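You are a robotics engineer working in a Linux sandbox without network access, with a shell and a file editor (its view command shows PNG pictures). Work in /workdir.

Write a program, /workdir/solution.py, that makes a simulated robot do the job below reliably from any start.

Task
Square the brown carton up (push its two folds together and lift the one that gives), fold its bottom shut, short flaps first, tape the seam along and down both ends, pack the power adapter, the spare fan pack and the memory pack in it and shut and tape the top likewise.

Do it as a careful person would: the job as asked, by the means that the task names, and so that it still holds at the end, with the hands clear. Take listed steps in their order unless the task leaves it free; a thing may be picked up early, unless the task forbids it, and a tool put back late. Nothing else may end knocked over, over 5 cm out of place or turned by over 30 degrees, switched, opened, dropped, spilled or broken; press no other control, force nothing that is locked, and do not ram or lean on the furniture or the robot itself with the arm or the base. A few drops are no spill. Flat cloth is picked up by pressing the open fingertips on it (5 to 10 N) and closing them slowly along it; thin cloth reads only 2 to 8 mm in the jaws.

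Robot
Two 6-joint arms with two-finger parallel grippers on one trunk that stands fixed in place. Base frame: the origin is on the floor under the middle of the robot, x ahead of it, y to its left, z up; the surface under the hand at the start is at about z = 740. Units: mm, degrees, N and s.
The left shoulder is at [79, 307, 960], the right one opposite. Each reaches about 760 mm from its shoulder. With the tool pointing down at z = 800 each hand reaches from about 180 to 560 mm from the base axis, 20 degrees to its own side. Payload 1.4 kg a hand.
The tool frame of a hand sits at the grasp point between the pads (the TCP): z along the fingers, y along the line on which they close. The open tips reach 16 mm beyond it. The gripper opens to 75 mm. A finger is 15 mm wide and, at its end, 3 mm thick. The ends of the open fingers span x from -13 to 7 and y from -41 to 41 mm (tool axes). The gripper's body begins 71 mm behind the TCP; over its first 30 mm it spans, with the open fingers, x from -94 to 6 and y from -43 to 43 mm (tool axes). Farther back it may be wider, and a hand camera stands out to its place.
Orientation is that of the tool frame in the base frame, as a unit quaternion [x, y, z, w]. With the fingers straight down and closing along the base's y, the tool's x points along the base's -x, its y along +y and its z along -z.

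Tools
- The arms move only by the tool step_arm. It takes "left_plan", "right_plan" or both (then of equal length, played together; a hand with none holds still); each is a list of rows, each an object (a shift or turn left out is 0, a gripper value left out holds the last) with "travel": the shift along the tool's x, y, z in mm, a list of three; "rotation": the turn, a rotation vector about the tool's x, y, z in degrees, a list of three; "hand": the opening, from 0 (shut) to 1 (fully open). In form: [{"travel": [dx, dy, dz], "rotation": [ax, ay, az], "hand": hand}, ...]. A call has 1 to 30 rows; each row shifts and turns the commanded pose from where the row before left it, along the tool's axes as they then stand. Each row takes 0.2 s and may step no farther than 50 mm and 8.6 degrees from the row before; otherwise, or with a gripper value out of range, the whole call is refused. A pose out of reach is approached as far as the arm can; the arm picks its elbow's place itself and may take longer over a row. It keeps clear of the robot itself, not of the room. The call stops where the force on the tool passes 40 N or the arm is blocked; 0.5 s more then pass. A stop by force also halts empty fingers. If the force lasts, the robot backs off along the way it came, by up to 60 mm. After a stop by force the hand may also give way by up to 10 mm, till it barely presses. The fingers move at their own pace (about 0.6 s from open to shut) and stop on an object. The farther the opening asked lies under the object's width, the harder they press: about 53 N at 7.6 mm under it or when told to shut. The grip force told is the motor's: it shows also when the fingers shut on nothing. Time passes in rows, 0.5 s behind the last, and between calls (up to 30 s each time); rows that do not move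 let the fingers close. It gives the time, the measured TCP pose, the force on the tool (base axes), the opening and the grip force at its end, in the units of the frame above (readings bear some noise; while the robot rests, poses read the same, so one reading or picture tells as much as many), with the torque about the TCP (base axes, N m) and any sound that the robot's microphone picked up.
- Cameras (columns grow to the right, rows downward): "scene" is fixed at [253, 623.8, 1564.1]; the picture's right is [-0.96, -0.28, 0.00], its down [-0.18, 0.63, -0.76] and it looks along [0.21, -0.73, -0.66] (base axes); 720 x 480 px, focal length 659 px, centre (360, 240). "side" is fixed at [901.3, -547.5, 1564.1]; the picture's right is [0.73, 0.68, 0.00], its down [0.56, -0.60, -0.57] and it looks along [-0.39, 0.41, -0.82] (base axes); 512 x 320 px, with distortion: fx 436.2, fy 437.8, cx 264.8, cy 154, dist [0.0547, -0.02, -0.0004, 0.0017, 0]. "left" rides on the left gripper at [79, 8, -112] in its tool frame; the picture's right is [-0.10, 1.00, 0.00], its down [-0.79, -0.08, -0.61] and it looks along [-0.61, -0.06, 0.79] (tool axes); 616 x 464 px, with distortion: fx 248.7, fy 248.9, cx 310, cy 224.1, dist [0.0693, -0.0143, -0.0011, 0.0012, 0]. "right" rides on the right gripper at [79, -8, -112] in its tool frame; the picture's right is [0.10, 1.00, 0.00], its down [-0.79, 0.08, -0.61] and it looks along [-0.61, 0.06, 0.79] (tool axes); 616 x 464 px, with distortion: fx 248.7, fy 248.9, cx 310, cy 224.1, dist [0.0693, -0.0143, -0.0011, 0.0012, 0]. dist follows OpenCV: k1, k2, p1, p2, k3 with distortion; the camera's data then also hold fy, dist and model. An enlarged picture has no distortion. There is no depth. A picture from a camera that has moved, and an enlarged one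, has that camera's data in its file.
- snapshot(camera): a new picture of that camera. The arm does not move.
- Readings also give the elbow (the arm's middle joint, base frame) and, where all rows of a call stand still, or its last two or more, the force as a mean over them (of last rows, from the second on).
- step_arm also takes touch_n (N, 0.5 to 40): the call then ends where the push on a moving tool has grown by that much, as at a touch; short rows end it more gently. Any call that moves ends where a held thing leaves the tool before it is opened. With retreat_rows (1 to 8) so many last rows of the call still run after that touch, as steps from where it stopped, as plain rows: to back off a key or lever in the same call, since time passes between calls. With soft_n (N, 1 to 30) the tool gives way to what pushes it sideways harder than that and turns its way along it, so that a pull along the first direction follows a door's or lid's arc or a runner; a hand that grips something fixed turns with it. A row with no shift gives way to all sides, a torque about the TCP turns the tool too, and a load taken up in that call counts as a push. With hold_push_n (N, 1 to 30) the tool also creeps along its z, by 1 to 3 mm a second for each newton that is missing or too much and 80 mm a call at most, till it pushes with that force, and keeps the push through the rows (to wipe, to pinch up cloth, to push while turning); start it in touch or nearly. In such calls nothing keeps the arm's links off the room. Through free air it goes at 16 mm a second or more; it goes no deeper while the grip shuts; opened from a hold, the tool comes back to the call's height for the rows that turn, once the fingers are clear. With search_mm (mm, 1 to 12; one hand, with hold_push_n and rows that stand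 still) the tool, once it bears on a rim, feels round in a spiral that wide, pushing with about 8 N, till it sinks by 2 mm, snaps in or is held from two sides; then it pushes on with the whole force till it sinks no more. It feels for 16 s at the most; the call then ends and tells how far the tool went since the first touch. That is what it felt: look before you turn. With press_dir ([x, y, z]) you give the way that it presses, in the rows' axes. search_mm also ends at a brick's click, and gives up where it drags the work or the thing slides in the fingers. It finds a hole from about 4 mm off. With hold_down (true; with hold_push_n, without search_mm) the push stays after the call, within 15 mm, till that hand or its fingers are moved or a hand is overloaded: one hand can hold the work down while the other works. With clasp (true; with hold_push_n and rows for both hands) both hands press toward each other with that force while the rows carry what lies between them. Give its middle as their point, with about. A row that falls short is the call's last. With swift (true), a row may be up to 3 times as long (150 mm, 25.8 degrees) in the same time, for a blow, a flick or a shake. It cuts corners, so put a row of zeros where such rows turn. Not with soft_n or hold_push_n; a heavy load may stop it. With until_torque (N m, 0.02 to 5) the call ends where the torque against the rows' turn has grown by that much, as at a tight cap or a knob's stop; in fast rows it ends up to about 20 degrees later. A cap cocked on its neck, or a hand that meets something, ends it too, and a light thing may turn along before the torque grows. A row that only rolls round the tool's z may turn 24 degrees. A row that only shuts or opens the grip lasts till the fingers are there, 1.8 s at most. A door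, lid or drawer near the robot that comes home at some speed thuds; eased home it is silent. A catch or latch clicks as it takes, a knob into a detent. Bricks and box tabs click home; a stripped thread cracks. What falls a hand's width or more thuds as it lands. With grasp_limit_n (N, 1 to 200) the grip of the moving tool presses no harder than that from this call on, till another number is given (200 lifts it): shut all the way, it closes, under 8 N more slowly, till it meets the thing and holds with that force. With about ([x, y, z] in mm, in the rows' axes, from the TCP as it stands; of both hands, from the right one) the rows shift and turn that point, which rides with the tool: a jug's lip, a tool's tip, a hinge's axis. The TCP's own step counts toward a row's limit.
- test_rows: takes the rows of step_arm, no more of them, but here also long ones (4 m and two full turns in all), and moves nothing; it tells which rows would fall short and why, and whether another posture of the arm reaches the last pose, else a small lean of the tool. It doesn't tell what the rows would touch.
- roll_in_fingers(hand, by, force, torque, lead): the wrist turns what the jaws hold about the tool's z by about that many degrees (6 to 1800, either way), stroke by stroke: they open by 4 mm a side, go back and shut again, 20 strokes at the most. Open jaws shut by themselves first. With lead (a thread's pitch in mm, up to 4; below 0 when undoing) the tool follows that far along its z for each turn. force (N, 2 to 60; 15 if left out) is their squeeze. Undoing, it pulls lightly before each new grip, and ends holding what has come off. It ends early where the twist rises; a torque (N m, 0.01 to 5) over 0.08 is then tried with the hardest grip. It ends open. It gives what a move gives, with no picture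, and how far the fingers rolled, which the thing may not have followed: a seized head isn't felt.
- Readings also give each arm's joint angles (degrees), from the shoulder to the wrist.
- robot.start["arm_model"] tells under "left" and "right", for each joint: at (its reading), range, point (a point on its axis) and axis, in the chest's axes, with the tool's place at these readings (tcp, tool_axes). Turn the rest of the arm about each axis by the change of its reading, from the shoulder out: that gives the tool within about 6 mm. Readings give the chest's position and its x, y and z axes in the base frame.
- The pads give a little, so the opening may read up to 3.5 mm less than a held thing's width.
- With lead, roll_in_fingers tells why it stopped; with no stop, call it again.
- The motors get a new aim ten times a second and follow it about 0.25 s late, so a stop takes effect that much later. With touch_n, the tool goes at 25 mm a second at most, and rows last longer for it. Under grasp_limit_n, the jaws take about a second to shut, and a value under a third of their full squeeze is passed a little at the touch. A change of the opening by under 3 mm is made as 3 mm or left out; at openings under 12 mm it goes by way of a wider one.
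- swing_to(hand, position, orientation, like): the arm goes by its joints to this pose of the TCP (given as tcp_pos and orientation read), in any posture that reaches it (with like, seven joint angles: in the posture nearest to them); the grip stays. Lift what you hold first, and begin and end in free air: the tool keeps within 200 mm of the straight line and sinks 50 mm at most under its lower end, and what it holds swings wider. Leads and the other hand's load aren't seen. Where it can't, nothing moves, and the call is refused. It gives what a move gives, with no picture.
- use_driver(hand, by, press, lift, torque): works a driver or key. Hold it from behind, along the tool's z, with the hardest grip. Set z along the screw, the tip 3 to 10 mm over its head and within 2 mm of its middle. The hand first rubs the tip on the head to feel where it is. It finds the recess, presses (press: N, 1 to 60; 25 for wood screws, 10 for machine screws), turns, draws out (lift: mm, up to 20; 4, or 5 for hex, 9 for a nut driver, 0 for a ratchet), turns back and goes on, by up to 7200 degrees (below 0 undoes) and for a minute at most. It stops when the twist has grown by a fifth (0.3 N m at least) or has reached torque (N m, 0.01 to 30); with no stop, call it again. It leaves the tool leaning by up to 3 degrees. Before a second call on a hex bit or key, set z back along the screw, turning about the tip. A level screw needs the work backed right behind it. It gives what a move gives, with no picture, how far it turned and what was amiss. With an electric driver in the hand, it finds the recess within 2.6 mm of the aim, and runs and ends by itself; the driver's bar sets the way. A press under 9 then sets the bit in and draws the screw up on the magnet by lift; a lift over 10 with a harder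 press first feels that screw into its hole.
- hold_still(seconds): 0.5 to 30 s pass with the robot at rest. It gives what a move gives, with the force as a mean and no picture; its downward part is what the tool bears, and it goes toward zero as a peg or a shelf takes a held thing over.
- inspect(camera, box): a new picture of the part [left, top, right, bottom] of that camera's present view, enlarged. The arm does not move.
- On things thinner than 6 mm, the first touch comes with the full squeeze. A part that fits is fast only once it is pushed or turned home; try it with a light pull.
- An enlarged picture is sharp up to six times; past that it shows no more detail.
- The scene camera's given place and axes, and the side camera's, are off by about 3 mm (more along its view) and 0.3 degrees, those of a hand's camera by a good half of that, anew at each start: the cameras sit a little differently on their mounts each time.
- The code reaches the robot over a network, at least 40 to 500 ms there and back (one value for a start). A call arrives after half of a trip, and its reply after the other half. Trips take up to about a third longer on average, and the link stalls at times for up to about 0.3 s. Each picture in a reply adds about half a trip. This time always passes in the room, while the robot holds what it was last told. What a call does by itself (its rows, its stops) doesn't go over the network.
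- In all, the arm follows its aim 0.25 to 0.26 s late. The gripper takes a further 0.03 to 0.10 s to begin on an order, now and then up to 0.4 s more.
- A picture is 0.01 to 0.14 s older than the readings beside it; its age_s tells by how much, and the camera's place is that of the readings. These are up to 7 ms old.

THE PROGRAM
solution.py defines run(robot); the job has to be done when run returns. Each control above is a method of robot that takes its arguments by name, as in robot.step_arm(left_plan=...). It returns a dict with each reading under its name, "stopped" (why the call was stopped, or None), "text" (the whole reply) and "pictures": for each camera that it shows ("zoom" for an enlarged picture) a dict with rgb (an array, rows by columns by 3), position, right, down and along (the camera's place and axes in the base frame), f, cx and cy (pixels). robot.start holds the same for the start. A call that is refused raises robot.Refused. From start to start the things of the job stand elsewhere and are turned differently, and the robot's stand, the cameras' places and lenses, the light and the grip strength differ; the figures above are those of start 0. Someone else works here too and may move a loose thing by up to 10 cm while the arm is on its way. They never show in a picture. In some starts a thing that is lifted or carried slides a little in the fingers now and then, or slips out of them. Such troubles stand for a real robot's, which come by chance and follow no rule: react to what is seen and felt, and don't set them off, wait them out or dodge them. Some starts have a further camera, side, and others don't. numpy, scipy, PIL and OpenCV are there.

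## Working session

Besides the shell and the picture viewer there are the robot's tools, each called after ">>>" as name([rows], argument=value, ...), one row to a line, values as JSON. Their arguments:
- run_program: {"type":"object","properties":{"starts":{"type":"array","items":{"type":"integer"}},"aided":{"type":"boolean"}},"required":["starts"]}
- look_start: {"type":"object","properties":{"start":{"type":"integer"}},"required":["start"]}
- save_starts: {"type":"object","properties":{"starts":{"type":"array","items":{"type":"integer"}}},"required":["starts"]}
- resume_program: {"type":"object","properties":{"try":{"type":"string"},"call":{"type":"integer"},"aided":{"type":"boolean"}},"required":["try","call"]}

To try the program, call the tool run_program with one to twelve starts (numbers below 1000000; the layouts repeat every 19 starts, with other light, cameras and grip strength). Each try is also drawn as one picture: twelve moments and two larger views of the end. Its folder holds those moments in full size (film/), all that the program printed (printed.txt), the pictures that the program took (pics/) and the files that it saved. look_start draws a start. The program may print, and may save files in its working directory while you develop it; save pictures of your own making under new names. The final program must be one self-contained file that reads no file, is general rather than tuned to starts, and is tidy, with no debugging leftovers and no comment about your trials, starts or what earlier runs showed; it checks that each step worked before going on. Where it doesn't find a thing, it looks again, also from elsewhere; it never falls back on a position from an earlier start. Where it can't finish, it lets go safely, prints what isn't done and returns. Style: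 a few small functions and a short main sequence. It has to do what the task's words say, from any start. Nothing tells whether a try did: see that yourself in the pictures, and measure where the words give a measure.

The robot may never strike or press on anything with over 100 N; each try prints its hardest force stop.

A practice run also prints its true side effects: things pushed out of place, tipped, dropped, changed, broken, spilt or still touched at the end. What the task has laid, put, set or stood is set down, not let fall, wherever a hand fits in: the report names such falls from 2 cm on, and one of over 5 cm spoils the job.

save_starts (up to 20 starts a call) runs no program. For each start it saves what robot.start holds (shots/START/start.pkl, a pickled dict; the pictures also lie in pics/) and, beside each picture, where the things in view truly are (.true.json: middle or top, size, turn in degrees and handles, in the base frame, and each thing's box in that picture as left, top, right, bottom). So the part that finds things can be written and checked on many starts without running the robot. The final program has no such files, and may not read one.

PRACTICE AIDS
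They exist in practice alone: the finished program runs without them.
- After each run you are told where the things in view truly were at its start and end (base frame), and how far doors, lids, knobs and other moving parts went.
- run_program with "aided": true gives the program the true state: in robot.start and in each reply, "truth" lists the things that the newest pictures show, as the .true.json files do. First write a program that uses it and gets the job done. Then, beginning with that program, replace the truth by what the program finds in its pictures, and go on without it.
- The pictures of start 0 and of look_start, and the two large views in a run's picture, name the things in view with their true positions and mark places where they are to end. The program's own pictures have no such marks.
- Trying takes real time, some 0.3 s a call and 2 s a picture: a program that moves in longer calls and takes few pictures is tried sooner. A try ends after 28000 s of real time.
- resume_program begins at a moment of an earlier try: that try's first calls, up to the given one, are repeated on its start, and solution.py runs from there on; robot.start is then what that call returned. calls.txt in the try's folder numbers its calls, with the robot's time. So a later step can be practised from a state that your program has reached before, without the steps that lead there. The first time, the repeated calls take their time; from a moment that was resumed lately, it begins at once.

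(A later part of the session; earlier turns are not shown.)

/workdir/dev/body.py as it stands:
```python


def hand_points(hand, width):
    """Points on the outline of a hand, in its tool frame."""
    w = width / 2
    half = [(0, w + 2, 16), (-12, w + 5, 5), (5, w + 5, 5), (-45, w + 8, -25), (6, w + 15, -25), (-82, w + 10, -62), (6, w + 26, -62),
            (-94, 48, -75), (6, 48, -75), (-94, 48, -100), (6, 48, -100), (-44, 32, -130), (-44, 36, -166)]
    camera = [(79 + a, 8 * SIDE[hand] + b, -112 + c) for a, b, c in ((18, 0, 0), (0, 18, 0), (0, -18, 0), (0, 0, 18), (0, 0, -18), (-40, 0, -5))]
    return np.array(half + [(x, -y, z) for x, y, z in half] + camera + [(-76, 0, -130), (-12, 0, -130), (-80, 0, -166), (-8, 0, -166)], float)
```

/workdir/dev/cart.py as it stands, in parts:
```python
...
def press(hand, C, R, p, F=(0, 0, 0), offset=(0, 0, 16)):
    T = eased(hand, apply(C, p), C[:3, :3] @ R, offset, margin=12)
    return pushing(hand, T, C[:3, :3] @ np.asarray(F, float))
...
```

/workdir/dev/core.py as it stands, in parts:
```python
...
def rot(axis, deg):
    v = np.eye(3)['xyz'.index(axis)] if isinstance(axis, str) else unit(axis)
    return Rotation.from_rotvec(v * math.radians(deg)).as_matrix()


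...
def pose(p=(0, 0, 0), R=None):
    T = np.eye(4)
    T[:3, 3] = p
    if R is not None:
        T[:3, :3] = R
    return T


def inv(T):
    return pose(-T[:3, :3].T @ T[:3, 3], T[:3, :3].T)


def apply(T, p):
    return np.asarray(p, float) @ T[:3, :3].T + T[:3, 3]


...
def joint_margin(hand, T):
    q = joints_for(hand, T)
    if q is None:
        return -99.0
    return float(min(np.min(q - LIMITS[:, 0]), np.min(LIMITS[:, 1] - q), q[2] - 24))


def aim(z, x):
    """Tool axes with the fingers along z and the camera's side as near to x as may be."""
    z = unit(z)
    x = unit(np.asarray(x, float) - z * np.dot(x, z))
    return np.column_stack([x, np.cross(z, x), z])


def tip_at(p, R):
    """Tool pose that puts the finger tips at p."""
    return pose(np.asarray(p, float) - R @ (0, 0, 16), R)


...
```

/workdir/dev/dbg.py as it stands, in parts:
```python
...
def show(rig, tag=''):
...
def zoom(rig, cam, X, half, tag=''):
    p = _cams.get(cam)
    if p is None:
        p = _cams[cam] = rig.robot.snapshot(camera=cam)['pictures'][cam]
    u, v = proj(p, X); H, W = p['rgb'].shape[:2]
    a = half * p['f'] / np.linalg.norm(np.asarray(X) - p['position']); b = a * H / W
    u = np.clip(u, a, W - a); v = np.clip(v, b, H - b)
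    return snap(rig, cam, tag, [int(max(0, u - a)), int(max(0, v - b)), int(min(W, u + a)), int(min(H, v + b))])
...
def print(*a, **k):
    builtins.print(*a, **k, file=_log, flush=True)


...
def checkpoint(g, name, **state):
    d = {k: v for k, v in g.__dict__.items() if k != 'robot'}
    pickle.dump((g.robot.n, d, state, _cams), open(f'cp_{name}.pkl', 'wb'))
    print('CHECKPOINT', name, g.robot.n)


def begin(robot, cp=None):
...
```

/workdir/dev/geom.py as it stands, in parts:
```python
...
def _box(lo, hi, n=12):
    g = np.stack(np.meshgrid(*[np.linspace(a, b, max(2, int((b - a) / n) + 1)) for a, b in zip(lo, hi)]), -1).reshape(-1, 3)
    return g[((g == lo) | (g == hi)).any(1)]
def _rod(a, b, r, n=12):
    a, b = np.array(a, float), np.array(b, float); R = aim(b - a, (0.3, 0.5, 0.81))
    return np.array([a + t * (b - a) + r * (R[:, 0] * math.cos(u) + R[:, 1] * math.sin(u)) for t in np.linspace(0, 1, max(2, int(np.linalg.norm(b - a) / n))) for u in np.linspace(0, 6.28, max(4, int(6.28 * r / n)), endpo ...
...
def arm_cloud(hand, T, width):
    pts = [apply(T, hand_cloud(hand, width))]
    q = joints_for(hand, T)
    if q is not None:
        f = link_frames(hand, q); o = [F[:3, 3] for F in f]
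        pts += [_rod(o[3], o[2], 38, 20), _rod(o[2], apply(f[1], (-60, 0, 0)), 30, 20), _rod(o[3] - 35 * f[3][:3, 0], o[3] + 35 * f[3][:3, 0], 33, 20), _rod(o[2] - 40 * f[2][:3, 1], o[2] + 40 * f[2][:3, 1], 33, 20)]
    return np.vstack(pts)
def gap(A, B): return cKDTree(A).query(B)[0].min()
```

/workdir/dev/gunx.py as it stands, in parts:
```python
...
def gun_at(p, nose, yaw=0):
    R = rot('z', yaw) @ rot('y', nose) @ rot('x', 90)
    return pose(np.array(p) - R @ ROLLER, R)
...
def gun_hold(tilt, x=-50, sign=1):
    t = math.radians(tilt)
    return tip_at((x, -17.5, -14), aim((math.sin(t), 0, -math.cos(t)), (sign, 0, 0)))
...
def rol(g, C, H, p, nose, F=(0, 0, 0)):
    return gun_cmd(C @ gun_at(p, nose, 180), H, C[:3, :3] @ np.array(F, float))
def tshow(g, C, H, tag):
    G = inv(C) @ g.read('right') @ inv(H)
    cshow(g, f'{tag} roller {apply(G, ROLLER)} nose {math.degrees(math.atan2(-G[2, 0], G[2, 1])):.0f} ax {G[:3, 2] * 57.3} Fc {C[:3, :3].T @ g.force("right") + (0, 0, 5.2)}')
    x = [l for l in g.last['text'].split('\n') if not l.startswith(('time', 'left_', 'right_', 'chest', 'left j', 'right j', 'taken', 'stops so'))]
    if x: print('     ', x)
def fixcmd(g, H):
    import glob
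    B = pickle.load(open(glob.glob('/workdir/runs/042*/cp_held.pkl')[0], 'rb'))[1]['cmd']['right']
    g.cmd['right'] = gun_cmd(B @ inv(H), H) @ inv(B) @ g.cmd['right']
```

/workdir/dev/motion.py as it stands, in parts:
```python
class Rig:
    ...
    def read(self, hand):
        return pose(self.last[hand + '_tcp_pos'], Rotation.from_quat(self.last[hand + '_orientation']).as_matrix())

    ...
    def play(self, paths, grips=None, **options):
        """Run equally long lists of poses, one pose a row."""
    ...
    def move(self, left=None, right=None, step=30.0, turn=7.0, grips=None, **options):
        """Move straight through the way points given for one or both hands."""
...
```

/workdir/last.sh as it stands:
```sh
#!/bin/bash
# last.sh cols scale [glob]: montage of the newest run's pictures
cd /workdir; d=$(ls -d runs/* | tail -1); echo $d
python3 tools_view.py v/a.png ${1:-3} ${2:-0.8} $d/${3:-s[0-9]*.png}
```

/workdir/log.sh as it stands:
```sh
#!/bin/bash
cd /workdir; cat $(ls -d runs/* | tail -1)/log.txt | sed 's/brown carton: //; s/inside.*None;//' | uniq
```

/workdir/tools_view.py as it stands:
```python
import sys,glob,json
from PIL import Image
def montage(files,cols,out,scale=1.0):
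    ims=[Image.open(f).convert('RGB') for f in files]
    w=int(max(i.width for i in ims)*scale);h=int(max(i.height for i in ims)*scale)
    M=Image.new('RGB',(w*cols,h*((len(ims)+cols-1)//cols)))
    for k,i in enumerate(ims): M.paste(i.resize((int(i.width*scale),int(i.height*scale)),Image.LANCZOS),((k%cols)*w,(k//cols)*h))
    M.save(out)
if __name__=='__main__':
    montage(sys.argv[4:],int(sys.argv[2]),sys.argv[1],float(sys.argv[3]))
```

View /workdir/v/a.png

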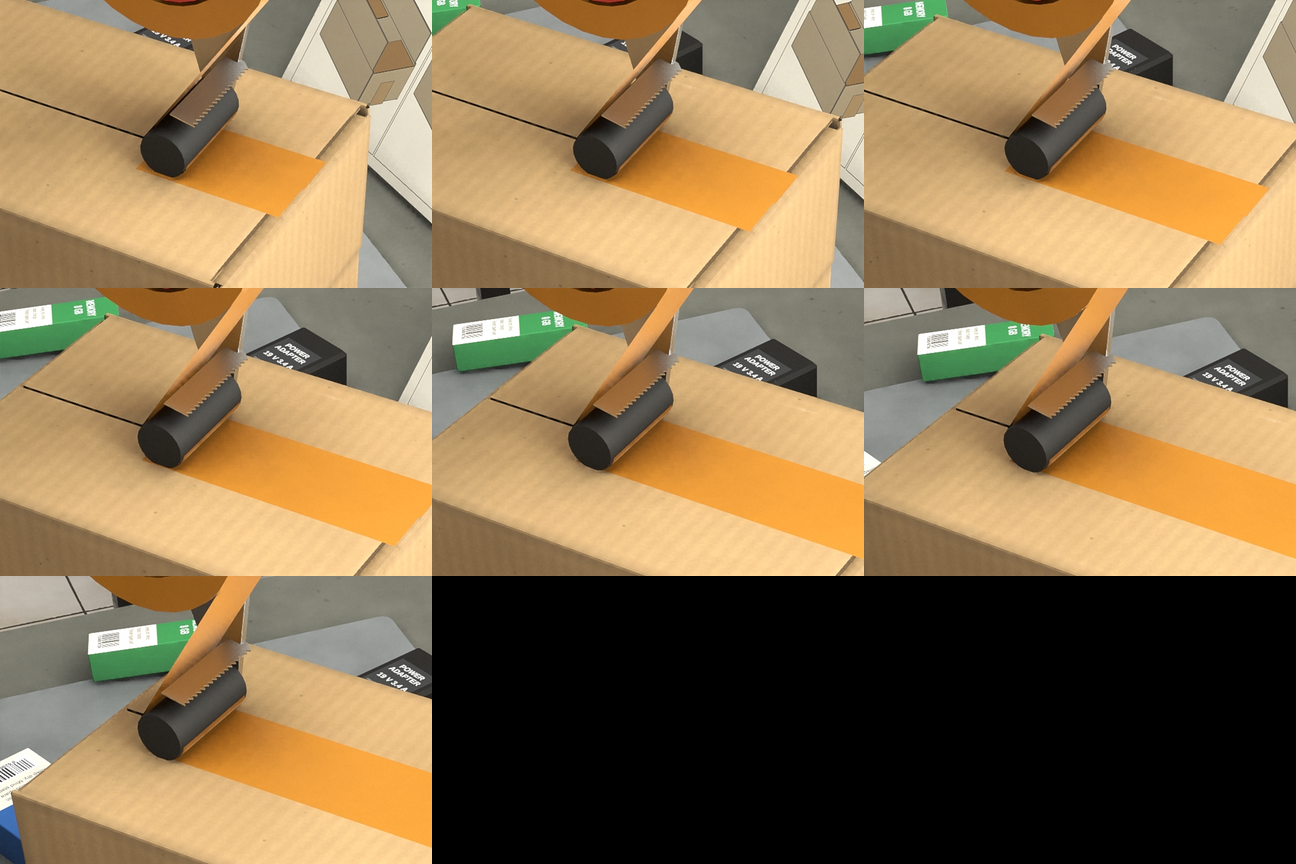

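```bash
cd /workdir/dev; cat > e28.py <<'EOF'
def run(robot):
    try: go(robot)
    except SystemExit: print('ABORT')
def go(robot):
    g, s = begin(robot, ('046', 'end')); H = s['H']; C = s['C']
    for p, nose, F in (((100, 3, 58), 54, (0, 0, -9)), ((115, 3, 58), 48, (0, 0, -5)), ((132, 3, 54), 43, (0, 0, -1.5)), ((130, 3, 35), 40, (-1, 0, -1)), ((125, 3, 30), 40, (-4, 0, -1)), ((125, 3, 15), 40, (-5, 0, -1)), ((125, 3, 0), 40, (-5, 0, -1))):
        g.move(right=rol(g, C, H, p, nose, F), step=5, turn=3); tshow(g, C, H, p)
        if p[2] < 56: zoom(g, 'scene', apply(C, (110, 0, 40)), 100)
    checkpoint(g, 'end', H=H, C=C)
EOF
./mk.sh core.py motion.py dbg.py body.py cart.py gunx.py plan.py e28.py; python3 dry.py 046 end
```

```text
call 1 arms 23 apart
call 2 arms 9 apart
call 3 arms 6 apart
call 4 arms 11 apart
call 5 arms 23 apart
dry ok
```

>>> resume_program(try="046_start15", call=158, aided=true)

```text
start 15: the program ran to its end; ended at 372 s after 12 calls; force stops 0; side effects: pk gun is still touched; picture: runs/047_start15/film.png
truly, at the start (base frame, mm): brown carton middle [375.0, -129.0, 750.0], turned -90.0 degrees; power adapter middle [526.0, 106.0, 763.0], turned -71.0 degrees; brown carton inside top [335.0, -129.0, 826.0], turned -90.0 degrees; spare fan pack middle [302.0, 67.0, 761.0], turned -155.0 degrees; memory pack middle [420.0, 240.0, 757.0], turned -104.0 degrees; brown carton back wall middle [375.0, -279.0, 759.0], turned to 178.0 degrees (shut 90.0, open 0.0); grey work board middle [405.0, -204.0, 744.0], turned -90.0 degrees; brown carton back bottom flap middle [292.0, -279.0, 759.0], turned to 0.0 degrees (shut 90.0, open 0.0); brown carton right wall middle [375.0, -314.0, 752.0], turned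 to 2.0 degrees (shut 90.0, open 0.0); brown carton back top flap middle [459.0, -278.0, 759.0], turned to 0.0 degrees (shut 90.0, open 0.0); brown carton right bottom flap middle [296.0, -314.0, 752.0], turned to -0.0 degrees (shut 90.0, open 0.0); brown carton left wall middle [375.0, -94.0, 756.0], turned to 2.0 degrees (shut 90.0, open 0.0); brown carton front bottom flap middle [291.0, -129.0, 750.0], turned to 0.0 degrees (shut 90.0, open 0.0); brown carton right top flap middle [455.0, -313.0, 752.0], turned to -0.0 degrees (shut 90.0, open 0.0); brown carton front top flap middle [459.0, -128.0, 750.0], turned to 0.0 degrees (shut 90.0, open 0.0); brown carton left bottom flap middle [295.0, -94.0, 756.0], turned to 0.0 degrees (shut 90.0, open 0.0)
truly, at the end (base frame, mm): brown carton middle [361.0, -228.0, 869.0], turned -51.0 degrees; power adapter middle [526.0, 106.0, 763.0], turned -71.0 degrees; brown carton inside top [421.0, -180.0, 909.0], turned -51.0 degrees; spare fan pack middle [300.0, 85.0, 761.0], turned -158.0 degrees; memory pack middle [420.0, 242.0, 757.0], turned -103.0 degrees; red tape gun middle [280.0, -16.0, 999.0], turned -56.0 degrees; brown carton left wall middle [351.0, -93.0, 869.0], turned to 89.6 degrees (shut 90.0, open 0.0); brown carton left bottom flap middle [375.0, -123.0, 911.0], turned to 90.3 degrees (shut 90.0, open 0.0); brown carton left top flap middle [352.0, -94.0, 790.0], turned to 1.0 degrees (shut 90.0, open 0.0); brown carton front bottom flap middle [391.0, -204.0, 915.0], turned to 90.3 degrees (shut 90.0, open 0.0); brown carton back bottom flap middle [452.0, -157.0, 915.0], turned to 90.3 degrees (shut 90.0, open 0.0); brown carton back wall middle [482.0, -133.0, 869.0], turned to 90.4 degrees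 (shut 90.0, open 0.0); brown carton right bottom flap middle [467.0, -238.0, 911.0], turned to 90.0 degrees (shut 90.0, open 0.0); brown carton front top flap middle [361.0, -228.0, 786.0], turned to 0.8 degrees (shut 90.0, open 0.0); brown carton back top flap middle [481.0, -133.0, 786.0], turned to 0.7 degrees (shut 90.0, open 0.0); grey work board middle [405.0, -204.0, 744.0], turned -90.0 degrees
truly, parts that move: brown carton back wall turns from 90 (shut) to 0 (open) degrees: 178 at the start, 90.4 to 178 on the way, 90.4 at the end; brown carton back bottom flap turns from 90 (shut) to 0 (open) degrees: 0 at the start, 0 to 90.3 on the way, 90.3 at the end; brown carton right wall turns from 90 (shut) to 0 (open) degrees: 2 at the start, 2 to 89.6 on the way, 89.6 at the end; brown carton back top flap turns from 90 (shut) to 0 (open) degrees: 0 at the start, 0 to 0.7 on the way, 0.7 at the end; brown carton right bottom flap turns from 90 (shut) to 0 (open) degrees: -0 at the start, -0 to 90 on the way, 90 at the end; brown carton left wall turns from 90 (shut) to 0 (open) degrees: 2 at the start, 2 to 89.6 on the way, 89.6 at the end; brown carton front bottom flap turns from 90 (shut) to 0 (open) degrees: 0 at the start, 0 to 90.3 on the way, 90.3 at the end; brown carton right top flap turns from 90 (shut) to 0 (open) degrees: -0 at the start, -0 to -0 on the way, -0 at the end
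```

```bash
cd /workdir; ./log.sh; ./last.sh 3 0.6
```

```text
(100, 3, 58) roller [89.6  8.8 57.8] nose 53 ax [ 1.9 57.3  1.5] Fc [-1.4  0.1 10.2] [ 401. -150.  869.] y128 t0 w90 bb=90 fb=90 lb=90 rb=90 F [ 1. -0.  1.] [ 1. -1.  5.]
      ['heard: rip']
(115, 3, 58) roller [122.1   6.7  47.9] nose 50 ax [ 0.7 57.3  1.7] Fc [0.4 1.  2.2] [ 401. -150.  869.] y128 t0 w90 bb=90 fb=90 lb=90 rb=90 F [ 0. -1. -0.] [-1. -0. -3.]
      ['heard: rip']
(132, 3, 54) roller [136.6   5.9  45.1] nose 45 ax [ 0.3 57.3  2. ] Fc [-1.6  1.   0.8] [ 401. -150.  869.] y128 t0 w90 bb=90 fb=90 lb=90 rb=90 F [ 0.  0. -0.] [ 0. -2. -4.]
(130, 3, 35) roller [127.9   7.3  33.4] nose 41 ax [ 1.5 57.3  1.6] Fc [-0.4  0.8  0. ] [ 401. -150.  869.] y128 t0 w90 bb=90 fb=90 lb=90 rb=90 F [-0. -0. -1.] [-0. -1. -5.]
(125, 3, 30) roller [98.5 21.1 35.9] nose 36 ax [ 3.5 57.1  3.5] Fc [2.1 0.1 1.3] [ 414. -168.  869.] y128 t0 w90 bb=90 fb=90 lb=90 rb=90 F [ 0. -1. -0.] [-1.  2. -4.]
(125, 3, 15) roller [86.7 28.4 27. ] nose 34 ax [ 4.5 57.   4.1] Fc [0.8 0.4 1.7] [ 420. -181.  869.] y128 t0 w90 bb=90 fb=90 lb=90 rb=90 F [ 0.  0. -0.] [-1.  0. -4.]
(125, 3, 0) roller [86.6 29.3 12.8] nose 34 ax [ 4.5 57.   4.1] Fc [-0.3  0.5  1.2] [ 421. -181.  869.] y128 t0 w90 bb=90 fb=90 lb=90 rb=90 F [-1. -0. -1.] [-0. -0. -4.]
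CHECKPOINT end 170
runs/047_start15
```

View /workdir/v/a.png

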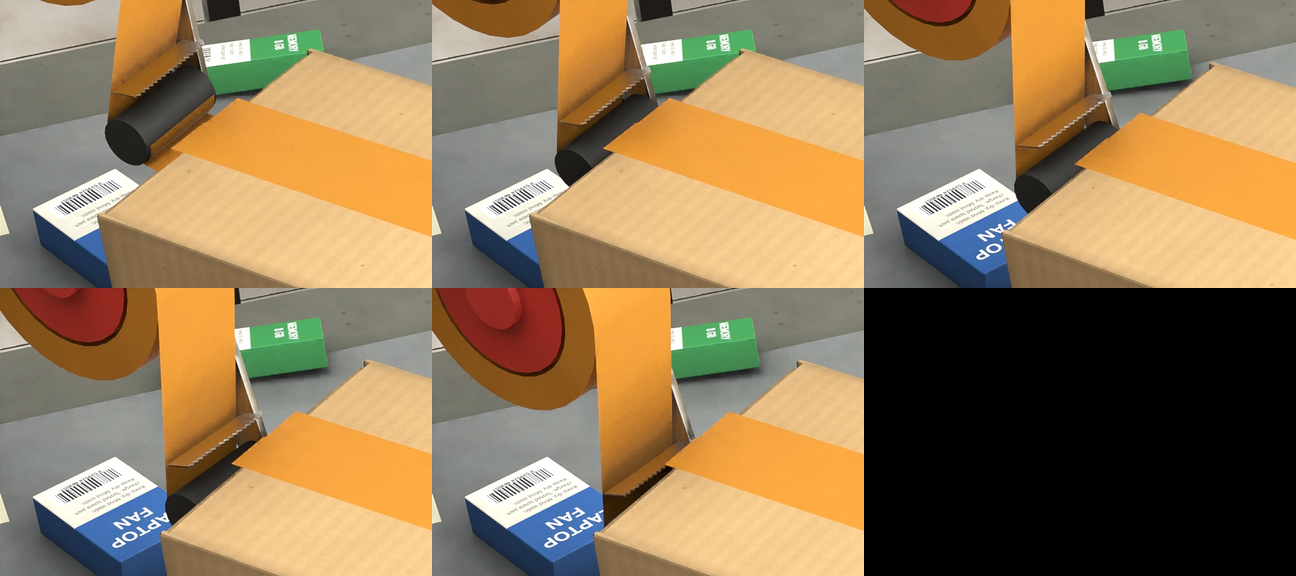

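```bash
cd /workdir/dev; cat > e29.py <<'EOF'
def run(robot):
    try: go(robot)
    except SystemExit: print('ABORT')
def go(robot):
    g, s = begin(robot, ('044', 'held')); H = s['H']; C = s['C']; fixcmd(g, H)
    for p, nose, F in (((-140, 5, -20), 96, (0, 0, 0)), ((-123, 5, -20), 96, (2, 0, 0)), ((-123, 5, -20), 96, (4, 0, 0)), ((-123, 5, -5), 96, (4, 0, 0)), ((-123, 5, 10), 96, (4, 0, 0)), ((-123, 5, 10), 96, (6, 0, 0)), ((-123, 5, 25), 96, (6, 0, 0)), ((-123, 5, 40), 96, (4, 0, 0)), ((-125, 5, 50), 96, (0, 0, 0))):
        g.move(right=rol(g, C, H, p, nose, F), step=5, turn=3); tshow(g, C, H, (p, F[0]))
        if p[2] in (-5, 25, 50): zoom(g, 'scene', apply(C, (-110, 0, 20)), 100)
    checkpoint(g, 'end', H=H, C=C)
EOF
./mk.sh core.py motion.py dbg.py body.py cart.py gunx.py plan.py e29.py; python3 dry.py 044 held
```

```text
dry ok
```

>>> resume_program(try="044_start15", call=127, aided=true)

```text
start 15: the program ran to its end; ended at 330 s after 12 calls; force stops 0; side effects: parcel back bottom is still touched; parcel front bottom is still touched; pk gun is still touched; picture: runs/048_start15/film.png
truly, at the start (base frame, mm): brown carton middle [375.0, -129.0, 750.0], turned -90.0 degrees; power adapter middle [526.0, 106.0, 763.0], turned -71.0 degrees; brown carton inside top [335.0, -129.0, 826.0], turned -90.0 degrees; spare fan pack middle [302.0, 67.0, 761.0], turned -155.0 degrees; memory pack middle [420.0, 240.0, 757.0], turned -104.0 degrees; brown carton back wall middle [375.0, -279.0, 759.0], turned to 178.0 degrees (shut 90.0, open 0.0); grey work board middle [405.0, -204.0, 744.0], turned -90.0 degrees; brown carton back bottom flap middle [292.0, -279.0, 759.0], turned to 0.0 degrees (shut 90.0, open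 0.0); brown carton right wall middle [375.0, -314.0, 752.0], turned to 2.0 degrees (shut 90.0, open 0.0); brown carton back top flap middle [459.0, -278.0, 759.0], turned to 0.0 degrees (shut 90.0, open 0.0); brown carton right bottom flap middle [296.0, -314.0, 752.0], turned to -0.0 degrees (shut 90.0, open 0.0); brown carton left wall middle [375.0, -94.0, 756.0], turned to 2.0 degrees (shut 90.0, open 0.0); brown carton front bottom flap middle [291.0, -129.0, 750.0], turned to 0.0 degrees (shut 90.0, open 0.0); brown carton right top flap middle [455.0, -313.0, 752.0], turned to -0.0 degrees (shut 90.0, open 0.0); brown carton front top flap middle [459.0, -128.0, 750.0], turned to 0.0 degrees (shut 90.0, open 0.0); brown carton left bottom flap middle [295.0, -94.0, 756.0], turned to 0.0 degrees (shut 90.0, open 0.0)
truly, at the end (base frame, mm): brown carton middle [339.0, -197.0, 869.0], turned -52.0 degrees; power adapter middle [526.0, 106.0, 763.0], turned -71.0 degrees; brown carton inside top [400.0, -150.0, 909.0], turned -52.0 degrees; spare fan pack middle [300.0, 85.0, 761.0], turned -158.0 degrees; memory pack middle [420.0, 242.0, 757.0], turned -103.0 degrees; brown carton left bottom flap middle [355.0, -92.0, 911.0], turned to 90.4 degrees (shut 90.0, open 0.0); brown carton front bottom flap middle [369.0, -174.0, 915.0], turned to 90.3 degrees (shut 90.0, open 0.0); brown carton back bottom flap middle [431.0, -127.0, 915.0], turned to 90.3 degrees (shut 90.0, open 0.0); red tape gun middle [514.0, -304.0, 1051.0], turned 107.0 degrees; brown carton left wall middle [331.0, -62.0, 869.0], turned to 89.5 degrees (shut 90.0, open 0.0); brown carton back wall middle [461.0, -104.0, 869.0], turned to 90.5 degrees (shut 90.0, open 0.0); brown carton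 right bottom flap middle [445.0, -208.0, 911.0], turned to 90.0 degrees (shut 90.0, open 0.0); brown carton left top flap middle [332.0, -62.0, 790.0], turned to 1.0 degrees (shut 90.0, open 0.0); brown carton front top flap middle [340.0, -196.0, 786.0], turned to 1.6 degrees (shut 90.0, open 0.0); brown carton back top flap middle [461.0, -104.0, 786.0], turned to 0.0 degrees (shut 90.0, open 0.0); brown carton right wall middle [469.0, -238.0, 869.0], turned to 89.5 degrees (shut 90.0, open 0.0)
truly, parts that move: brown carton back wall turns from 90 (shut) to 0 (open) degrees: 178 at the start, 90.4 to 178 on the way, 90.5 at the end; brown carton back bottom flap turns from 90 (shut) to 0 (open) degrees: 0 at the start, 0 to 90.3 on the way, 90.3 at the end; brown carton right wall turns from 90 (shut) to 0 (open) degrees: 2 at the start, 2 to 89.6 on the way, 89.5 at the end; brown carton back top flap turns from 90 (shut) to 0 (open) degrees: 0 at the start, -0.1 to 0 on the way, 0 at the end; brown carton right bottom flap turns from 90 (shut) to 0 (open) degrees: -0 at the start, -0 to 90 on the way, 90 at the end; brown carton left wall turns from 90 (shut) to 0 (open) degrees: 2 at the start, 2 to 89.6 on the way, 89.5 at the end; brown carton front bottom flap turns from 90 (shut) to 0 (open) degrees: 0 at the start, 0 to 90.3 on the way, 90.3 at the end; brown carton right top flap turns from 90 (shut) to 0 (open) degrees: -0 at the start, -0 to -0 on the way, -0 at the end
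```

```bash
cd /workdir; ./log.sh; ./last.sh 3 0.6
```

```text
((-140, 5, -20), 0) roller [-139.4    6.3  -24.9] nose 96 ax [ 0.3 57.3  0.4] Fc [ 1.1  1.9 -0.2] [ 401. -151.  869.] y128 t0 w90 bb=90 fb=90 lb=90 rb=90 F [-1.  0. 13.] [-2. -0. -5.]
((-123, 5, -20), 2) roller [-123.6    6.7  -25.7] nose 96 ax [ 0.5 57.3  0.7] Fc [-5.8 -0.9  1.8] [ 401. -151.  869.] y128 t0 w90 bb=90 fb=90 lb=90 rb=90 F [ 0.  0. 14.] [ 4. -4. -3.]
((-123, 5, -20), 4) roller [-121.3    6.1  -25.5] nose 97 ax [ 0.3 57.3  0.5] Fc [-3.7  1.3 -0.2] [ 401. -151.  869.] y128 t0 w90 bb=90 fb=90 lb=90 rb=90 F [-0. -1. 13.] [ 1. -4. -5.]
((-123, 5, -5), 4) roller [-121.1    6.3  -14.9] nose 97 ax [ 0.3 57.3  0.7] Fc [-3.3  0.3 -0.3] [ 401. -151.  869.] y128 t0 w90 bb=90 fb=90 lb=90 rb=90 F [ 0. -0. 13.] [ 2. -3. -6.]
((-123, 5, 10), 4) roller [-120.8    7.2   -1.1] nose 97 ax [ 0.2 57.3  0.9] Fc [-3.3  1.  -0.1] [ 401. -151.  869.] y128 t0 w90 bb=90 fb=90 lb=90 rb=90 F [ 0. -0. 14.] [ 1. -3. -5.]
      ['heard: rip']
((-123, 5, 10), 6) roller [-118.7    7.3    1.8] nose 97 ax [ 0.1 57.3  0.9] Fc [-4.3  0.3 -0.4] [ 401. -150.  869.] y128 t0 w90 bb=90 fb=90 lb=90 rb=90 F [ 0. -0. 13.] [ 2. -4. -6.]
((-123, 5, 25), 6) roller [-117.9    8.6   14.3] nose 98 ax [ 0.  57.3  1.2] Fc [-5.3  0.6  0. ] [ 400. -151.  869.] y128 t0 w90 bb=90 fb=90 lb=90 rb=90 F [ 1.  1. 13.] [ 3. -4. -5.]
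      ['heard: rip']
((-123, 5, 40), 4) roller [-119.     7.8   31. ] nose 97 ax [ 0.1 57.3  0.9] Fc [-3.8 -0.1  0.2] [ 400. -151.  869.] y128 t0 w90 bb=90 fb=90 lb=90 rb=90 F [ 0.  0. 14.] [ 2. -3. -5.]
      ['heard: rip']
((-125, 5, 50), 0) roller [-125.1    7.3   42.8] nose 96 ax [ 0.4 57.3  0.8] Fc [1.1 0.1 0.1] [ 400. -151.  869.] y128 t0 w90 bb=90 fb=90 lb=90 rb=90 F [-0. -0. 14.] [-1.  1. -5.]
CHECKPOINT end 139
runs/048_start15
```

View /workdir/v/a.png

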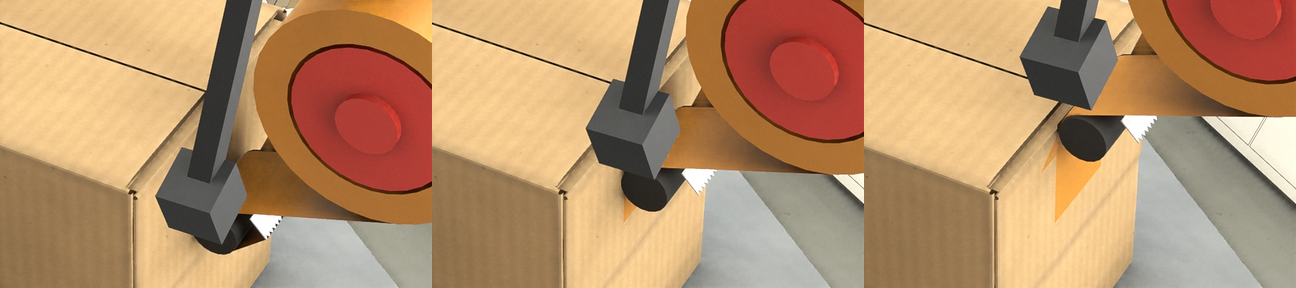

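```bash
cd /workdir/dev; cat >> geom.py <<'EOF'
GUN = np.vstack([_rod((36, 9, -24), (36, 9, 28), 54, 10), _rod((36, 9, -24), (36, 9, 28), 28, 14), _rod((141.5, -50.5, -28), (141.5, -50.5, 25), 12, 8), _box((-153, -28.5, -17), (-28, -6.5, 17), 10),
                 _rod((130, -25, -25), (130, -25, 25), 2), _box((-30, -45, -29), (100, 10, -27), 10), _rod((90, -30, -28), (141, -50, -28), 12)])
EOF
cat > t.py <<'EOF'
exec(open('geom.py').read()); exec(open('plan.py').read()); exec(open('cart.py').read()); exec(open('gunx.py').read())
np.set_printoptions(precision=0, suppress=True, linewidth=200)
H=gun_hold(18)
path=[((-60,0,59),65),((0,0,59),58),((60,0,59),52),((113,0,59),45),((135,0,45),42),((126,0,-10),42),((150,0,-10),65)]
for z in (869,795):
 for yaw in (128,140):
  C=pose((401,-148,z),rot('z',yaw))
  R=[np.vstack([arm_cloud('right',C@gun_at(p,n,180)@H,22),apply(C@gun_at(p,n,180),GUN)]) for p,n in path]
  print(z,yaw,'right margins',np.array([joint_margin('right',C@gun_at(p,n,180)@H) for p,n in [((-140,0,-20),96)]+path]))
  for p in ((60,-55,47),(0,-55,47),(-60,-50,47)):
   for d in ((-0.45,0.55,-0.7),(-0.5,0.7,-0.5),(-0.2,0.7,-0.7)):
    T=tip_at(apply(C,p),C[:3,:3]@aim(d,(0,0,-1))); L=arm_cloud('left',T,0)
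    print('   ',p,d,'m',round(joint_margin('left',T)),np.array([gap(L,r) for r in R]))
EOF
python3 t.py
```

```text
869 128 right margins [36. 51. 48. 49. 34. 29. 30. 44.]
    (60, -55, 47) (-0.45, 0.55, -0.7) m 40 [59. 12.  5.  5. 18. 23. 13.]
    (60, -55, 47) (-0.5, 0.7, -0.5) m 31 [89. 44. 16. 26. 27. 36. 29.]
    (60, -55, 47) (-0.2, 0.7, -0.7) m -5 [44. 21. 11. 19. 23. 38. 25.]
    (0, -55, 47) (-0.45, 0.55, -0.7) m 18 [23.  2.  5. 27. 27. 59. 41.]
    (0, -55, 47) (-0.5, 0.7, -0.5) m 32 [53. 16. 25. 45. 48. 64. 49.]
    (0, -55, 47) (-0.2, 0.7, -0.7) m -99 [26. 11. 18. 49. 76. 78. 57.]
    (-60, -50, 47) (-0.45, 0.55, -0.7) m -99 [  2.   1.  34.  89. 110. 101.  82.]
    (-60, -50, 47) (-0.5, 0.7, -0.5) m -99 [ 11.  16.  36.  91. 114. 106.  87.]
    (-60, -50, 47) (-0.2, 0.7, -0.7) m -99 [  7.  14.  40. 105. 132. 126. 104.]
869 140 right margins [29. 53. 44. 41. 42. 35. 29. 34.]
    (60, -55, 47) (-0.45, 0.55, -0.7) m 54 [59. 12.  5.  5. 18. 23. 13.]
    (60, -55, 47) (-0.5, 0.7, -0.5) m 39 [89. 44. 16. 26. 27. 36. 29.]
    (60, -55, 47) (-0.2, 0.7, -0.7) m 27 [44. 21. 11. 19. 23. 38. 25.]
    (0, -55, 47) (-0.45, 0.55, -0.7) m 42 [23.  2.  5. 43. 65. 59. 41.]
    (0, -55, 47) (-0.5, 0.7, -0.5) m 40 [53. 16. 25. 45. 68. 64. 49.]
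    (0, -55, 47) (-0.2, 0.7, -0.7) m -99 [26. 11. 18. 49. 76. 78. 57.]
    (-60, -50, 47) (-0.45, 0.55, -0.7) m -99 [  2.   1.  34.  89. 110. 101.  82.]
    (-60, -50, 47) (-0.5, 0.7, -0.5) m 31 [ 11.  16.  36.  91. 101. 106.  87.]
    (-60, -50, 47) (-0.2, 0.7, -0.7) m -99 [  7.  14.  40. 105. 132. 126. 104.]
795 128 right margins [36. 35. 31. 34. 34. 29. 30. 31.]
    (60, -55, 47) (-0.45, 0.55, -0.7) m 47 [59. 12.  5.  5. 18. 23. 13.]
    (60, -55, 47) (-0.5, 0.7, -0.5) m 31 [89. 44. 16. 26. 27. 36. 29.]
    (60, -55, 47) (-0.2, 0.7, -0.7) m 15 [44. 21. 11. 19. 23. 38. 25.]
    (0, -55, 47) (-0.45, 0.55, -0.7) m 34 [23.  2.  5. 43. 65. 59. 41.]
    (0, -55, 47) (-0.5, 0.7, -0.5) m 32 [53. 16. 25. 45. 68. 64. 49.]
    (0, -55, 47) (-0.2, 0.7, -0.7) m -99 [26. 11. 18. 49. 76. 78. 57.]
    (-60, -50, 47) (-0.45, 0.55, -0.7) m -99 [  2.   1.  34.  89. 110. 101.  82.]
    (-60, -50, 47) (-0.5, 0.7, -0.5) m 1 [11. 16. 36. 40. 50. 75. 50.]
    (-60, -50, 47) (-0.2, 0.7, -0.7) m -99 [  7.  14.  40. 105. 132. 126. 104.]
795 140 right margins [29. 36. 28. 25. 27. 28. 20. 20.]
    (60, -55, 47) (-0.45, 0.55, -0.7) m 54 [59. 12.  5.  5. 18. 23. 13.]
    (60, -55, 47) (-0.5, 0.7, -0.5) m 39 [89. 44. 16. 26. 27. 36. 29.]
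    (60, -55, 47) (-0.2, 0.7, -0.7) m 42 [44. 21. 11. 19. 23. 38. 25.]
    (0, -55, 47) (-0.45, 0.55, -0.7) m 53 [23.  2.  5. 43. 65. 59. 41.]
    (0, -55, 47) (-0.5, 0.7, -0.5) m 40 [53. 16. 25. 45. 68. 64. 49.]
    (0, -55, 47) (-0.2, 0.7, -0.7) m 20 [26. 11. 18. 49. 76. 78. 57.]
    (-60, -50, 47) (-0.45, 0.55, -0.7) m 21 [  2.   1.  34.  82. 106. 101.  82.]
    (-60, -50, 47) (-0.5, 0.7, -0.5) m 40 [ 11.  16.  36.  91. 101. 106.  87.]
    (-60, -50, 47) (-0.2, 0.7, -0.7) m -99 [  7.  14.  40. 105. 132. 126. 104.]
```

```bash
cd /workdir/dev; cat >> gunx.py <<'EOF'
def hold(g, hand, F, rows=15):
    d = g.read(hand)[:3, :3].T @ (0, 0, -1)
    return g.play({hand: [g.cmd[hand]] * rows}, hold_push_n=F, press_dir=d.tolist(), hold_down=True)
EOF
cat > e30.py <<'EOF'
def run(robot):
    try: go(robot)
    except SystemExit: print('ABORT')
def go(robot):
    g, s = begin(robot, ('048', 'end')); H = s['H']; C = s['C']
    def way(*pts):
        for p, nose, F in pts:
            g.move(right=rol(g, C, H, p, nose, F), step=5, turn=3); tshow(g, C, H, (p, F))
    way(((-122, 4, 66), 88, (0, 0, 0)), ((-104, 4, 66), 80, (0, 0, 0)), ((-102, 4, 58), 76, (0, 0, -5)), ((-60, 3, 58), 66, (1, 0, -8)))
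    RE = aim((-0.5, 0.7, -0.5), (0, 0, -1))
    T = g.cmd['left']; show(g)
    g.move(left=[pose((0, 0, 10)) @ T]); show(g)
    g.move(left=[C @ pose((40, -10, 70)) @ inv(C) @ g.read('left')]); show(g)
    g.cmd['left'] = g.read('left')
    g.move(left=press('left', C, RE, (50, -130, 100)), grips={'left': 0}); show(g)
    way(((100, 1, 58), 50, (1.5, 0, -8)))
    g.move(left=[press('left', C, RE, (10, -58, 70)), press('left', C, RE, (10, -56, 47), (0, 0, -4))], step=10); hold(g, 'left', 12); show(g)
    checkpoint(g, 'corner', H=H, C=C)
    way(((115, 1, 58), 46, (1, 0, -4)), ((133, 1, 52), 42, (0, 0, -1)), ((130, 1, 35), 40, (-1, 0, -1)), ((125, 1, 30), 40, (-4, 0, -1)), ((125, 1, 15), 40, (-4, 0, -1)), ((125, 1, 0), 40, (-4, 0, -1)), ((125, 1, -15), 40, (-4, 0, -1)))
    checkpoint(g, 'low', H=H, C=C)
    zoom(g, 'side', apply(C, (110, 0, 20)), 200)
    way(((125, 1, -15), 50, (-3, 0, -1)), ((128, 1, -15), 60, (-3, 0, -1)), ((132, 1, -15), 70, (-3, 0, -1)), ((150, 1, -15), 70, (0, 0, 0)), ((175, 1, 0), 70, (0, 0, 0)))
    zoom(g, 'side', apply(C, (110, 0, 20)), 200); zoom(g, 'scene', apply(C, (110, 0, 20)), 200)
    checkpoint(g, 'cut', H=H, C=C)
EOF
./mk.sh core.py motion.py dbg.py body.py cart.py gunx.py plan.py e30.py; python3 dry.py 048 end
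```

```text
dry ok
```

>>> resume_program(try="048_start15", call=139, aided=true)

```text
start 15: the program ran to its end; ended at 388 s after 26 calls; force stops 0; side effects: parcel back bottom is still touched; pk gun is still touched; picture: runs/049_start15/film.png
truly, at the start (base frame, mm): brown carton middle [375.0, -129.0, 750.0], turned -90.0 degrees; power adapter middle [526.0, 106.0, 763.0], turned -71.0 degrees; brown carton inside top [335.0, -129.0, 826.0], turned -90.0 degrees; spare fan pack middle [302.0, 67.0, 761.0], turned -155.0 degrees; memory pack middle [420.0, 240.0, 757.0], turned -104.0 degrees; brown carton back wall middle [375.0, -279.0, 759.0], turned to 178.0 degrees (shut 90.0, open 0.0); grey work board middle [405.0, -204.0, 744.0], turned -90.0 degrees; brown carton back bottom flap middle [292.0, -279.0, 759.0], turned to 0.0 degrees (shut 90.0, open 0.0); brown carton right wall middle [375.0, -314.0, 752.0], turned to 2.0 degrees (shut 90.0, open 0.0); brown carton back top flap middle [459.0, -278.0, 759.0], turned to 0.0 degrees (shut 90.0, open 0.0); brown carton right bottom flap middle [296.0, -314.0, 752.0], turned to -0.0 degrees (shut 90.0, open 0.0); brown carton left wall middle [375.0, -94.0, 756.0], turned to 2.0 degrees (shut 90.0, open 0.0); brown carton front bottom flap middle [291.0, -129.0, 750.0], turned to 0.0 degrees (shut 90.0, open 0.0); brown carton right top flap middle [455.0, -313.0, 752.0], turned to -0.0 degrees (shut 90.0, open 0.0); brown carton front top flap middle [459.0, -128.0, 750.0], turned to 0.0 degrees (shut 90.0, open 0.0); brown carton left bottom flap middle [295.0, -94.0, 756.0], turned to 0.0 degrees (shut 90.0, open 0.0)
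truly, at the end (base frame, mm): brown carton middle [340.0, -197.0, 869.0], turned -52.0 degrees; power adapter middle [526.0, 106.0, 763.0], turned -71.0 degrees; brown carton inside top [400.0, -150.0, 909.0], turned -52.0 degrees; spare fan pack middle [300.0, 85.0, 761.0], turned -158.0 degrees; memory pack middle [420.0, 242.0, 757.0], turned -103.0 degrees; brown carton back bottom flap middle [432.0, -127.0, 915.0], turned to 90.3 degrees (shut 90.0, open 0.0); brown carton back wall middle [462.0, -103.0, 869.0], turned to 90.5 degrees (shut 90.0, open 0.0); red tape gun middle [290.0, -5.0, 1024.0], turned -41.0 degrees; brown carton right bottom flap middle [446.0, -208.0, 911.0], turned to 90.0 degrees (shut 90.0, open 0.0); brown carton front bottom flap middle [370.0, -173.0, 915.0], turned to 90.2 degrees (shut 90.0, open 0.0); brown carton left bottom flap middle [355.0, -92.0, 911.0], turned to 90.3 degrees (shut 90.0, open 0.0); brown carton right wall middle [470.0, -238.0, 869.0], turned to 89.5 degrees (shut 90.0, open 0.0); brown carton back top flap middle [462.0, -104.0, 786.0], turned to 0.6 degrees (shut 90.0, open 0.0); brown carton left wall middle [332.0, -62.0, 869.0], turned to 89.5 degrees (shut 90.0, open 0.0); brown carton right top flap middle [470.0, -238.0, 790.0], turned to -0.0 degrees (shut 90.0, open 0.0); brown carton left top flap middle [333.0, -62.0, 790.0], turned to 1.0 degrees (shut 90.0, open 0.0)
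truly, parts that move: brown carton back wall turns from 90 (shut) to 0 (open) degrees: 178 at the start, 90.4 to 178 on the way, 90.5 at the end; brown carton back bottom flap turns from 90 (shut) to 0 (open) degrees: 0 at the start, 0 to 90.3 on the way, 90.3 at the end; brown carton right wall turns from 90 (shut) to 0 (open) degrees: 2 at the start, 2 to 89.6 on the way, 89.5 at the end; brown carton back top flap turns from 90 (shut) to 0 (open) degrees: 0 at the start, -0.1 to 0.6 on the way, 0.6 at the end; brown carton right bottom flap turns from 90 (shut) to 0 (open) degrees: -0 at the start, -0 to 90 on the way, 90 at the end; brown carton left wall turns from 90 (shut) to 0 (open) degrees: 2 at the start, 2 to 89.6 on the way, 89.5 at the end; brown carton front bottom flap turns from 90 (shut) to 0 (open) degrees: 0 at the start, 0 to 90.3 on the way, 90.2 at the end; brown carton right top flap turns from 90 (shut) to 0 (open) degrees: -0 at the start, -0 to -0 on the way, -0 at the end
```

```bash
cd /workdir; ./log.sh | sed 's/ w90 bb=90 fb=90 lb=90 rb=90//'; ./last.sh 3 0.8
```

```text
((-122, 4, 66), (0, 0, 0)) roller [-123.     1.9   61.3] nose 89 ax [ 0.3 57.3  0.1] Fc [-0.5 -0.6  1.5] [ 400. -151.  869.] y128 t0 F [ 0.  0. 14.] [ 1.  0. -4.]
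((-104, 4, 66), (0, 0, 0)) roller [-104.7    2.2   61.6] nose 81 ax [ 0.4 57.3  0.2] Fc [-1.2  0.1  2.2] [ 400. -151.  869.] y128 t0 F [-1. -1. 14.] [ 1. -1. -3.]
((-102, 4, 58), (0, 0, -5)) roller [-102.4    4.6   55.1] nose 77 ax [ 0.7 57.3  0.4] Fc [-0.7 -0.1  8.2] [ 400. -151.  869.] y128 t0 F [-0. -0. 14.] [ 0. -0.  3.]
      ['heard: rip']
((-60, 3, 58), (1, 0, -8)) roller [-56.8   2.   53.9] nose 67 ax [ 0.6 57.3  0.6] Fc [-1.9 -0.4  9.1] [ 400. -151.  869.] y128 t0 F [-0. -0. 13.] [ 2. -1.  4.]
      ['heard: rip, rip']
 t=342.1 | l [ 365.1 -104.5  924.1] err [ 24.1 -36.4  19.3] [-12.9 -10.    0.4] F [-0.3 -0.3 13.2] w 41.0 | r [ 407.  -160.3 1116.8] err [14.8 -2.3 26.3] [ 0.2 -5.9 -1.4] F [ 1.5 -1.2  3.9] w 21.8 ['heard: rip, rip', 'stops so far: 2']
stopped stopped in row 1 (left hand): the arm was blocked (hand on something outside); the commanded pose is now the measured one
 t=343.4 | l [ 367.3 -107.6  933.3] err [0. 0. 0.] [0. 0. 0.] F [ 0.3 -0.4 -0.4] w 41.0 | r [ 407.9 -161.2 1118.3] err [0. 0. 0.] [0. 0. 0.] F [ 0.7 -0.9 -0.9] w 21.8 ['stops so far: 3', 'stopped in row 1 (left hand): the arm was blocked (hand on something outside); the commanded pose is now the measured one']
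 t=344.7 | l [347.3 -65.8 991.2] err [ -3.2   4.2 -12.1] [ 2.7  1.7 -0.2] F [-1.2  1.  -0.5] w 41.0 | r [ 407.7 -160.9 1118.1] err [-0.2  0.3 -0.2] [0.1 0.  0.1] F [-0.1  0.8  1.3] w 21.8 ['stops so far: 3']
 t=347.2 | l [475.  -19.1 986.1] err [-1.  -0.8  9.1] [-0.2 -0.6  0.2] F [-4.8  1.  -1.3] w 0.0 | r [ 407.8 -161.  1118.1] err [-0.1  0.2 -0.2] [0.1 0.  0.1] F [-0.4  1.3 -0.4] w 21.8 ['stops so far: 3']
((100, 1, 58), (1.5, 0, -8)) roller [117.   -5.8  58.2] nose 53 ax [-1.1 57.3 -1.2] Fc [-1.3  0.4  8.6] [ 396. -145.  876.] y128 t4 F [-2.  1.  1.] [ 0. -1.  3.]
      ['heard: rip, rip']
 t=365.2 | l [ 453.5 -106.5  928.4] err [ 14.8 -20.4  29.3] [-9.7 -6.8 -2.2] F [-0.8 -1.1  9. ] w 0.0 | r [ 263.1   19.1 1075.5] err [ -4.2  -0.4 -15.7] [-1.6  2.3  0.6] F [ 0.  -1.1 -4.2] w 21.8 ['stops so far: 3']
CHECKPOINT corner 150
((115, 1, 58), (1, 0, -4)) roller [139.7   1.6  38.4] nose 50 ax [-1.9 57.3  1.1] Fc [-1.2  1.1  0.4] [ 400. -151.  869.] y128 t0 F [ 1. -2. 10.] [-0. -2. -5.]
((133, 1, 52), (0, 0, -1)) roller [136.5   3.7  49.1] nose 43 ax [ 0.2 57.3  0.2] Fc [-3.   1.3 -0.1] [ 400. -151.  869.] y128 t0 F [ 1. -1. 11.] [ 1. -3. -5.]
((130, 1, 35), (-1, 0, -1)) roller [125.6   6.4  38.3] nose 40 ax [ 1.1 57.3  0.6] Fc [-0.2  0.1  1.7] [ 400. -151.  869.] y128 t0 F [ 0. -1. 10.] [ 0. -0. -4.]
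((125, 1, 30), (-4, 0, -1)) roller [119.5   6.7  34.1] nose 39 ax [ 1.3 57.3  0.3] Fc [ 4.1 -0.1  2. ] [ 400. -151.  869.] y128 t0 F [ 0. -1. 11.] [-2.  3. -3.]
((125, 1, 15), (-4, 0, -1)) roller [120.3   6.3  20.9] nose 40 ax [ 1.4 57.3 -0.1] Fc [2.7 0.  2.1] [ 400. -151.  869.] y128 t0 F [ 0. -0. 10.] [-2.  2. -3.]
((125, 1, 0), (-4, 0, -1)) roller [120.4   7.2   5.8] nose 39 ax [ 1.5 57.3  0.2] Fc [3.1 0.2 1.3] [ 400. -151.  869.] y128 t0 F [ 0. -1. 10.] [-2.  2. -4.]
((125, 1, -15), (-4, 0, -1)) roller [120.8   6.5 -10.4] nose 39 ax [ 1.5 57.3  0.2] Fc [4.5 0.2 2.3] [ 400. -151.  869.] y128 t0 F [ 1.  0. 11.] [-3.  3. -3.]
CHECKPOINT low 157
((125, 1, -15), (-3, 0, -1)) roller [120.5   4.8 -12.5] nose 49 ax [ 1.2 57.3  0.1] Fc [ 2.1 -0.6  1.5] [ 400. -151.  869.] y128 t0 F [ 0. -0. 10.] [-1.  2. -4.]
      ['heard: snap']
((128, 1, -15), (-3, 0, -1)) roller [124.8  -3.6  -5. ] nose 59 ax [ 0.9 57.3 -1.2] Fc [ 3.9 -0.8  2.6] [ 401. -151.  869.] y128 t0 F [ 1. -0. 10.] [-2.  4. -3.]
((132, 1, -15), (-3, 0, -1)) roller [129.5 -10.7   1.2] nose 70 ax [ 0.8 57.2 -2.5] Fc [ 4.3 -2.3  4.6] [ 401. -151.  869.] y128 t0 F [ 0. -0. 10.] [-1.  5. -1.]
((150, 1, -15), (0, 0, 0)) roller [151.7  -2.6 -10.2] nose 71 ax [ 0.5 57.3 -0.8] Fc [ 0.8 -0.1  1.9] [ 401. -151.  869.] y128 t0 F [ 0.  0. 12.] [-0.  1. -3.]
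((175, 1, 0), (0, 0, 0)) roller [178.8  -3.4   6. ] nose 71 ax [ 0.4 57.3 -1.1] Fc [-0.4  0.1  1. ] [ 401. -151.  869.] y128 t0 F [ 0. -1. 11.] [ 0. -0. -4.]
CHECKPOINT cut 165
runs/049_start15
```

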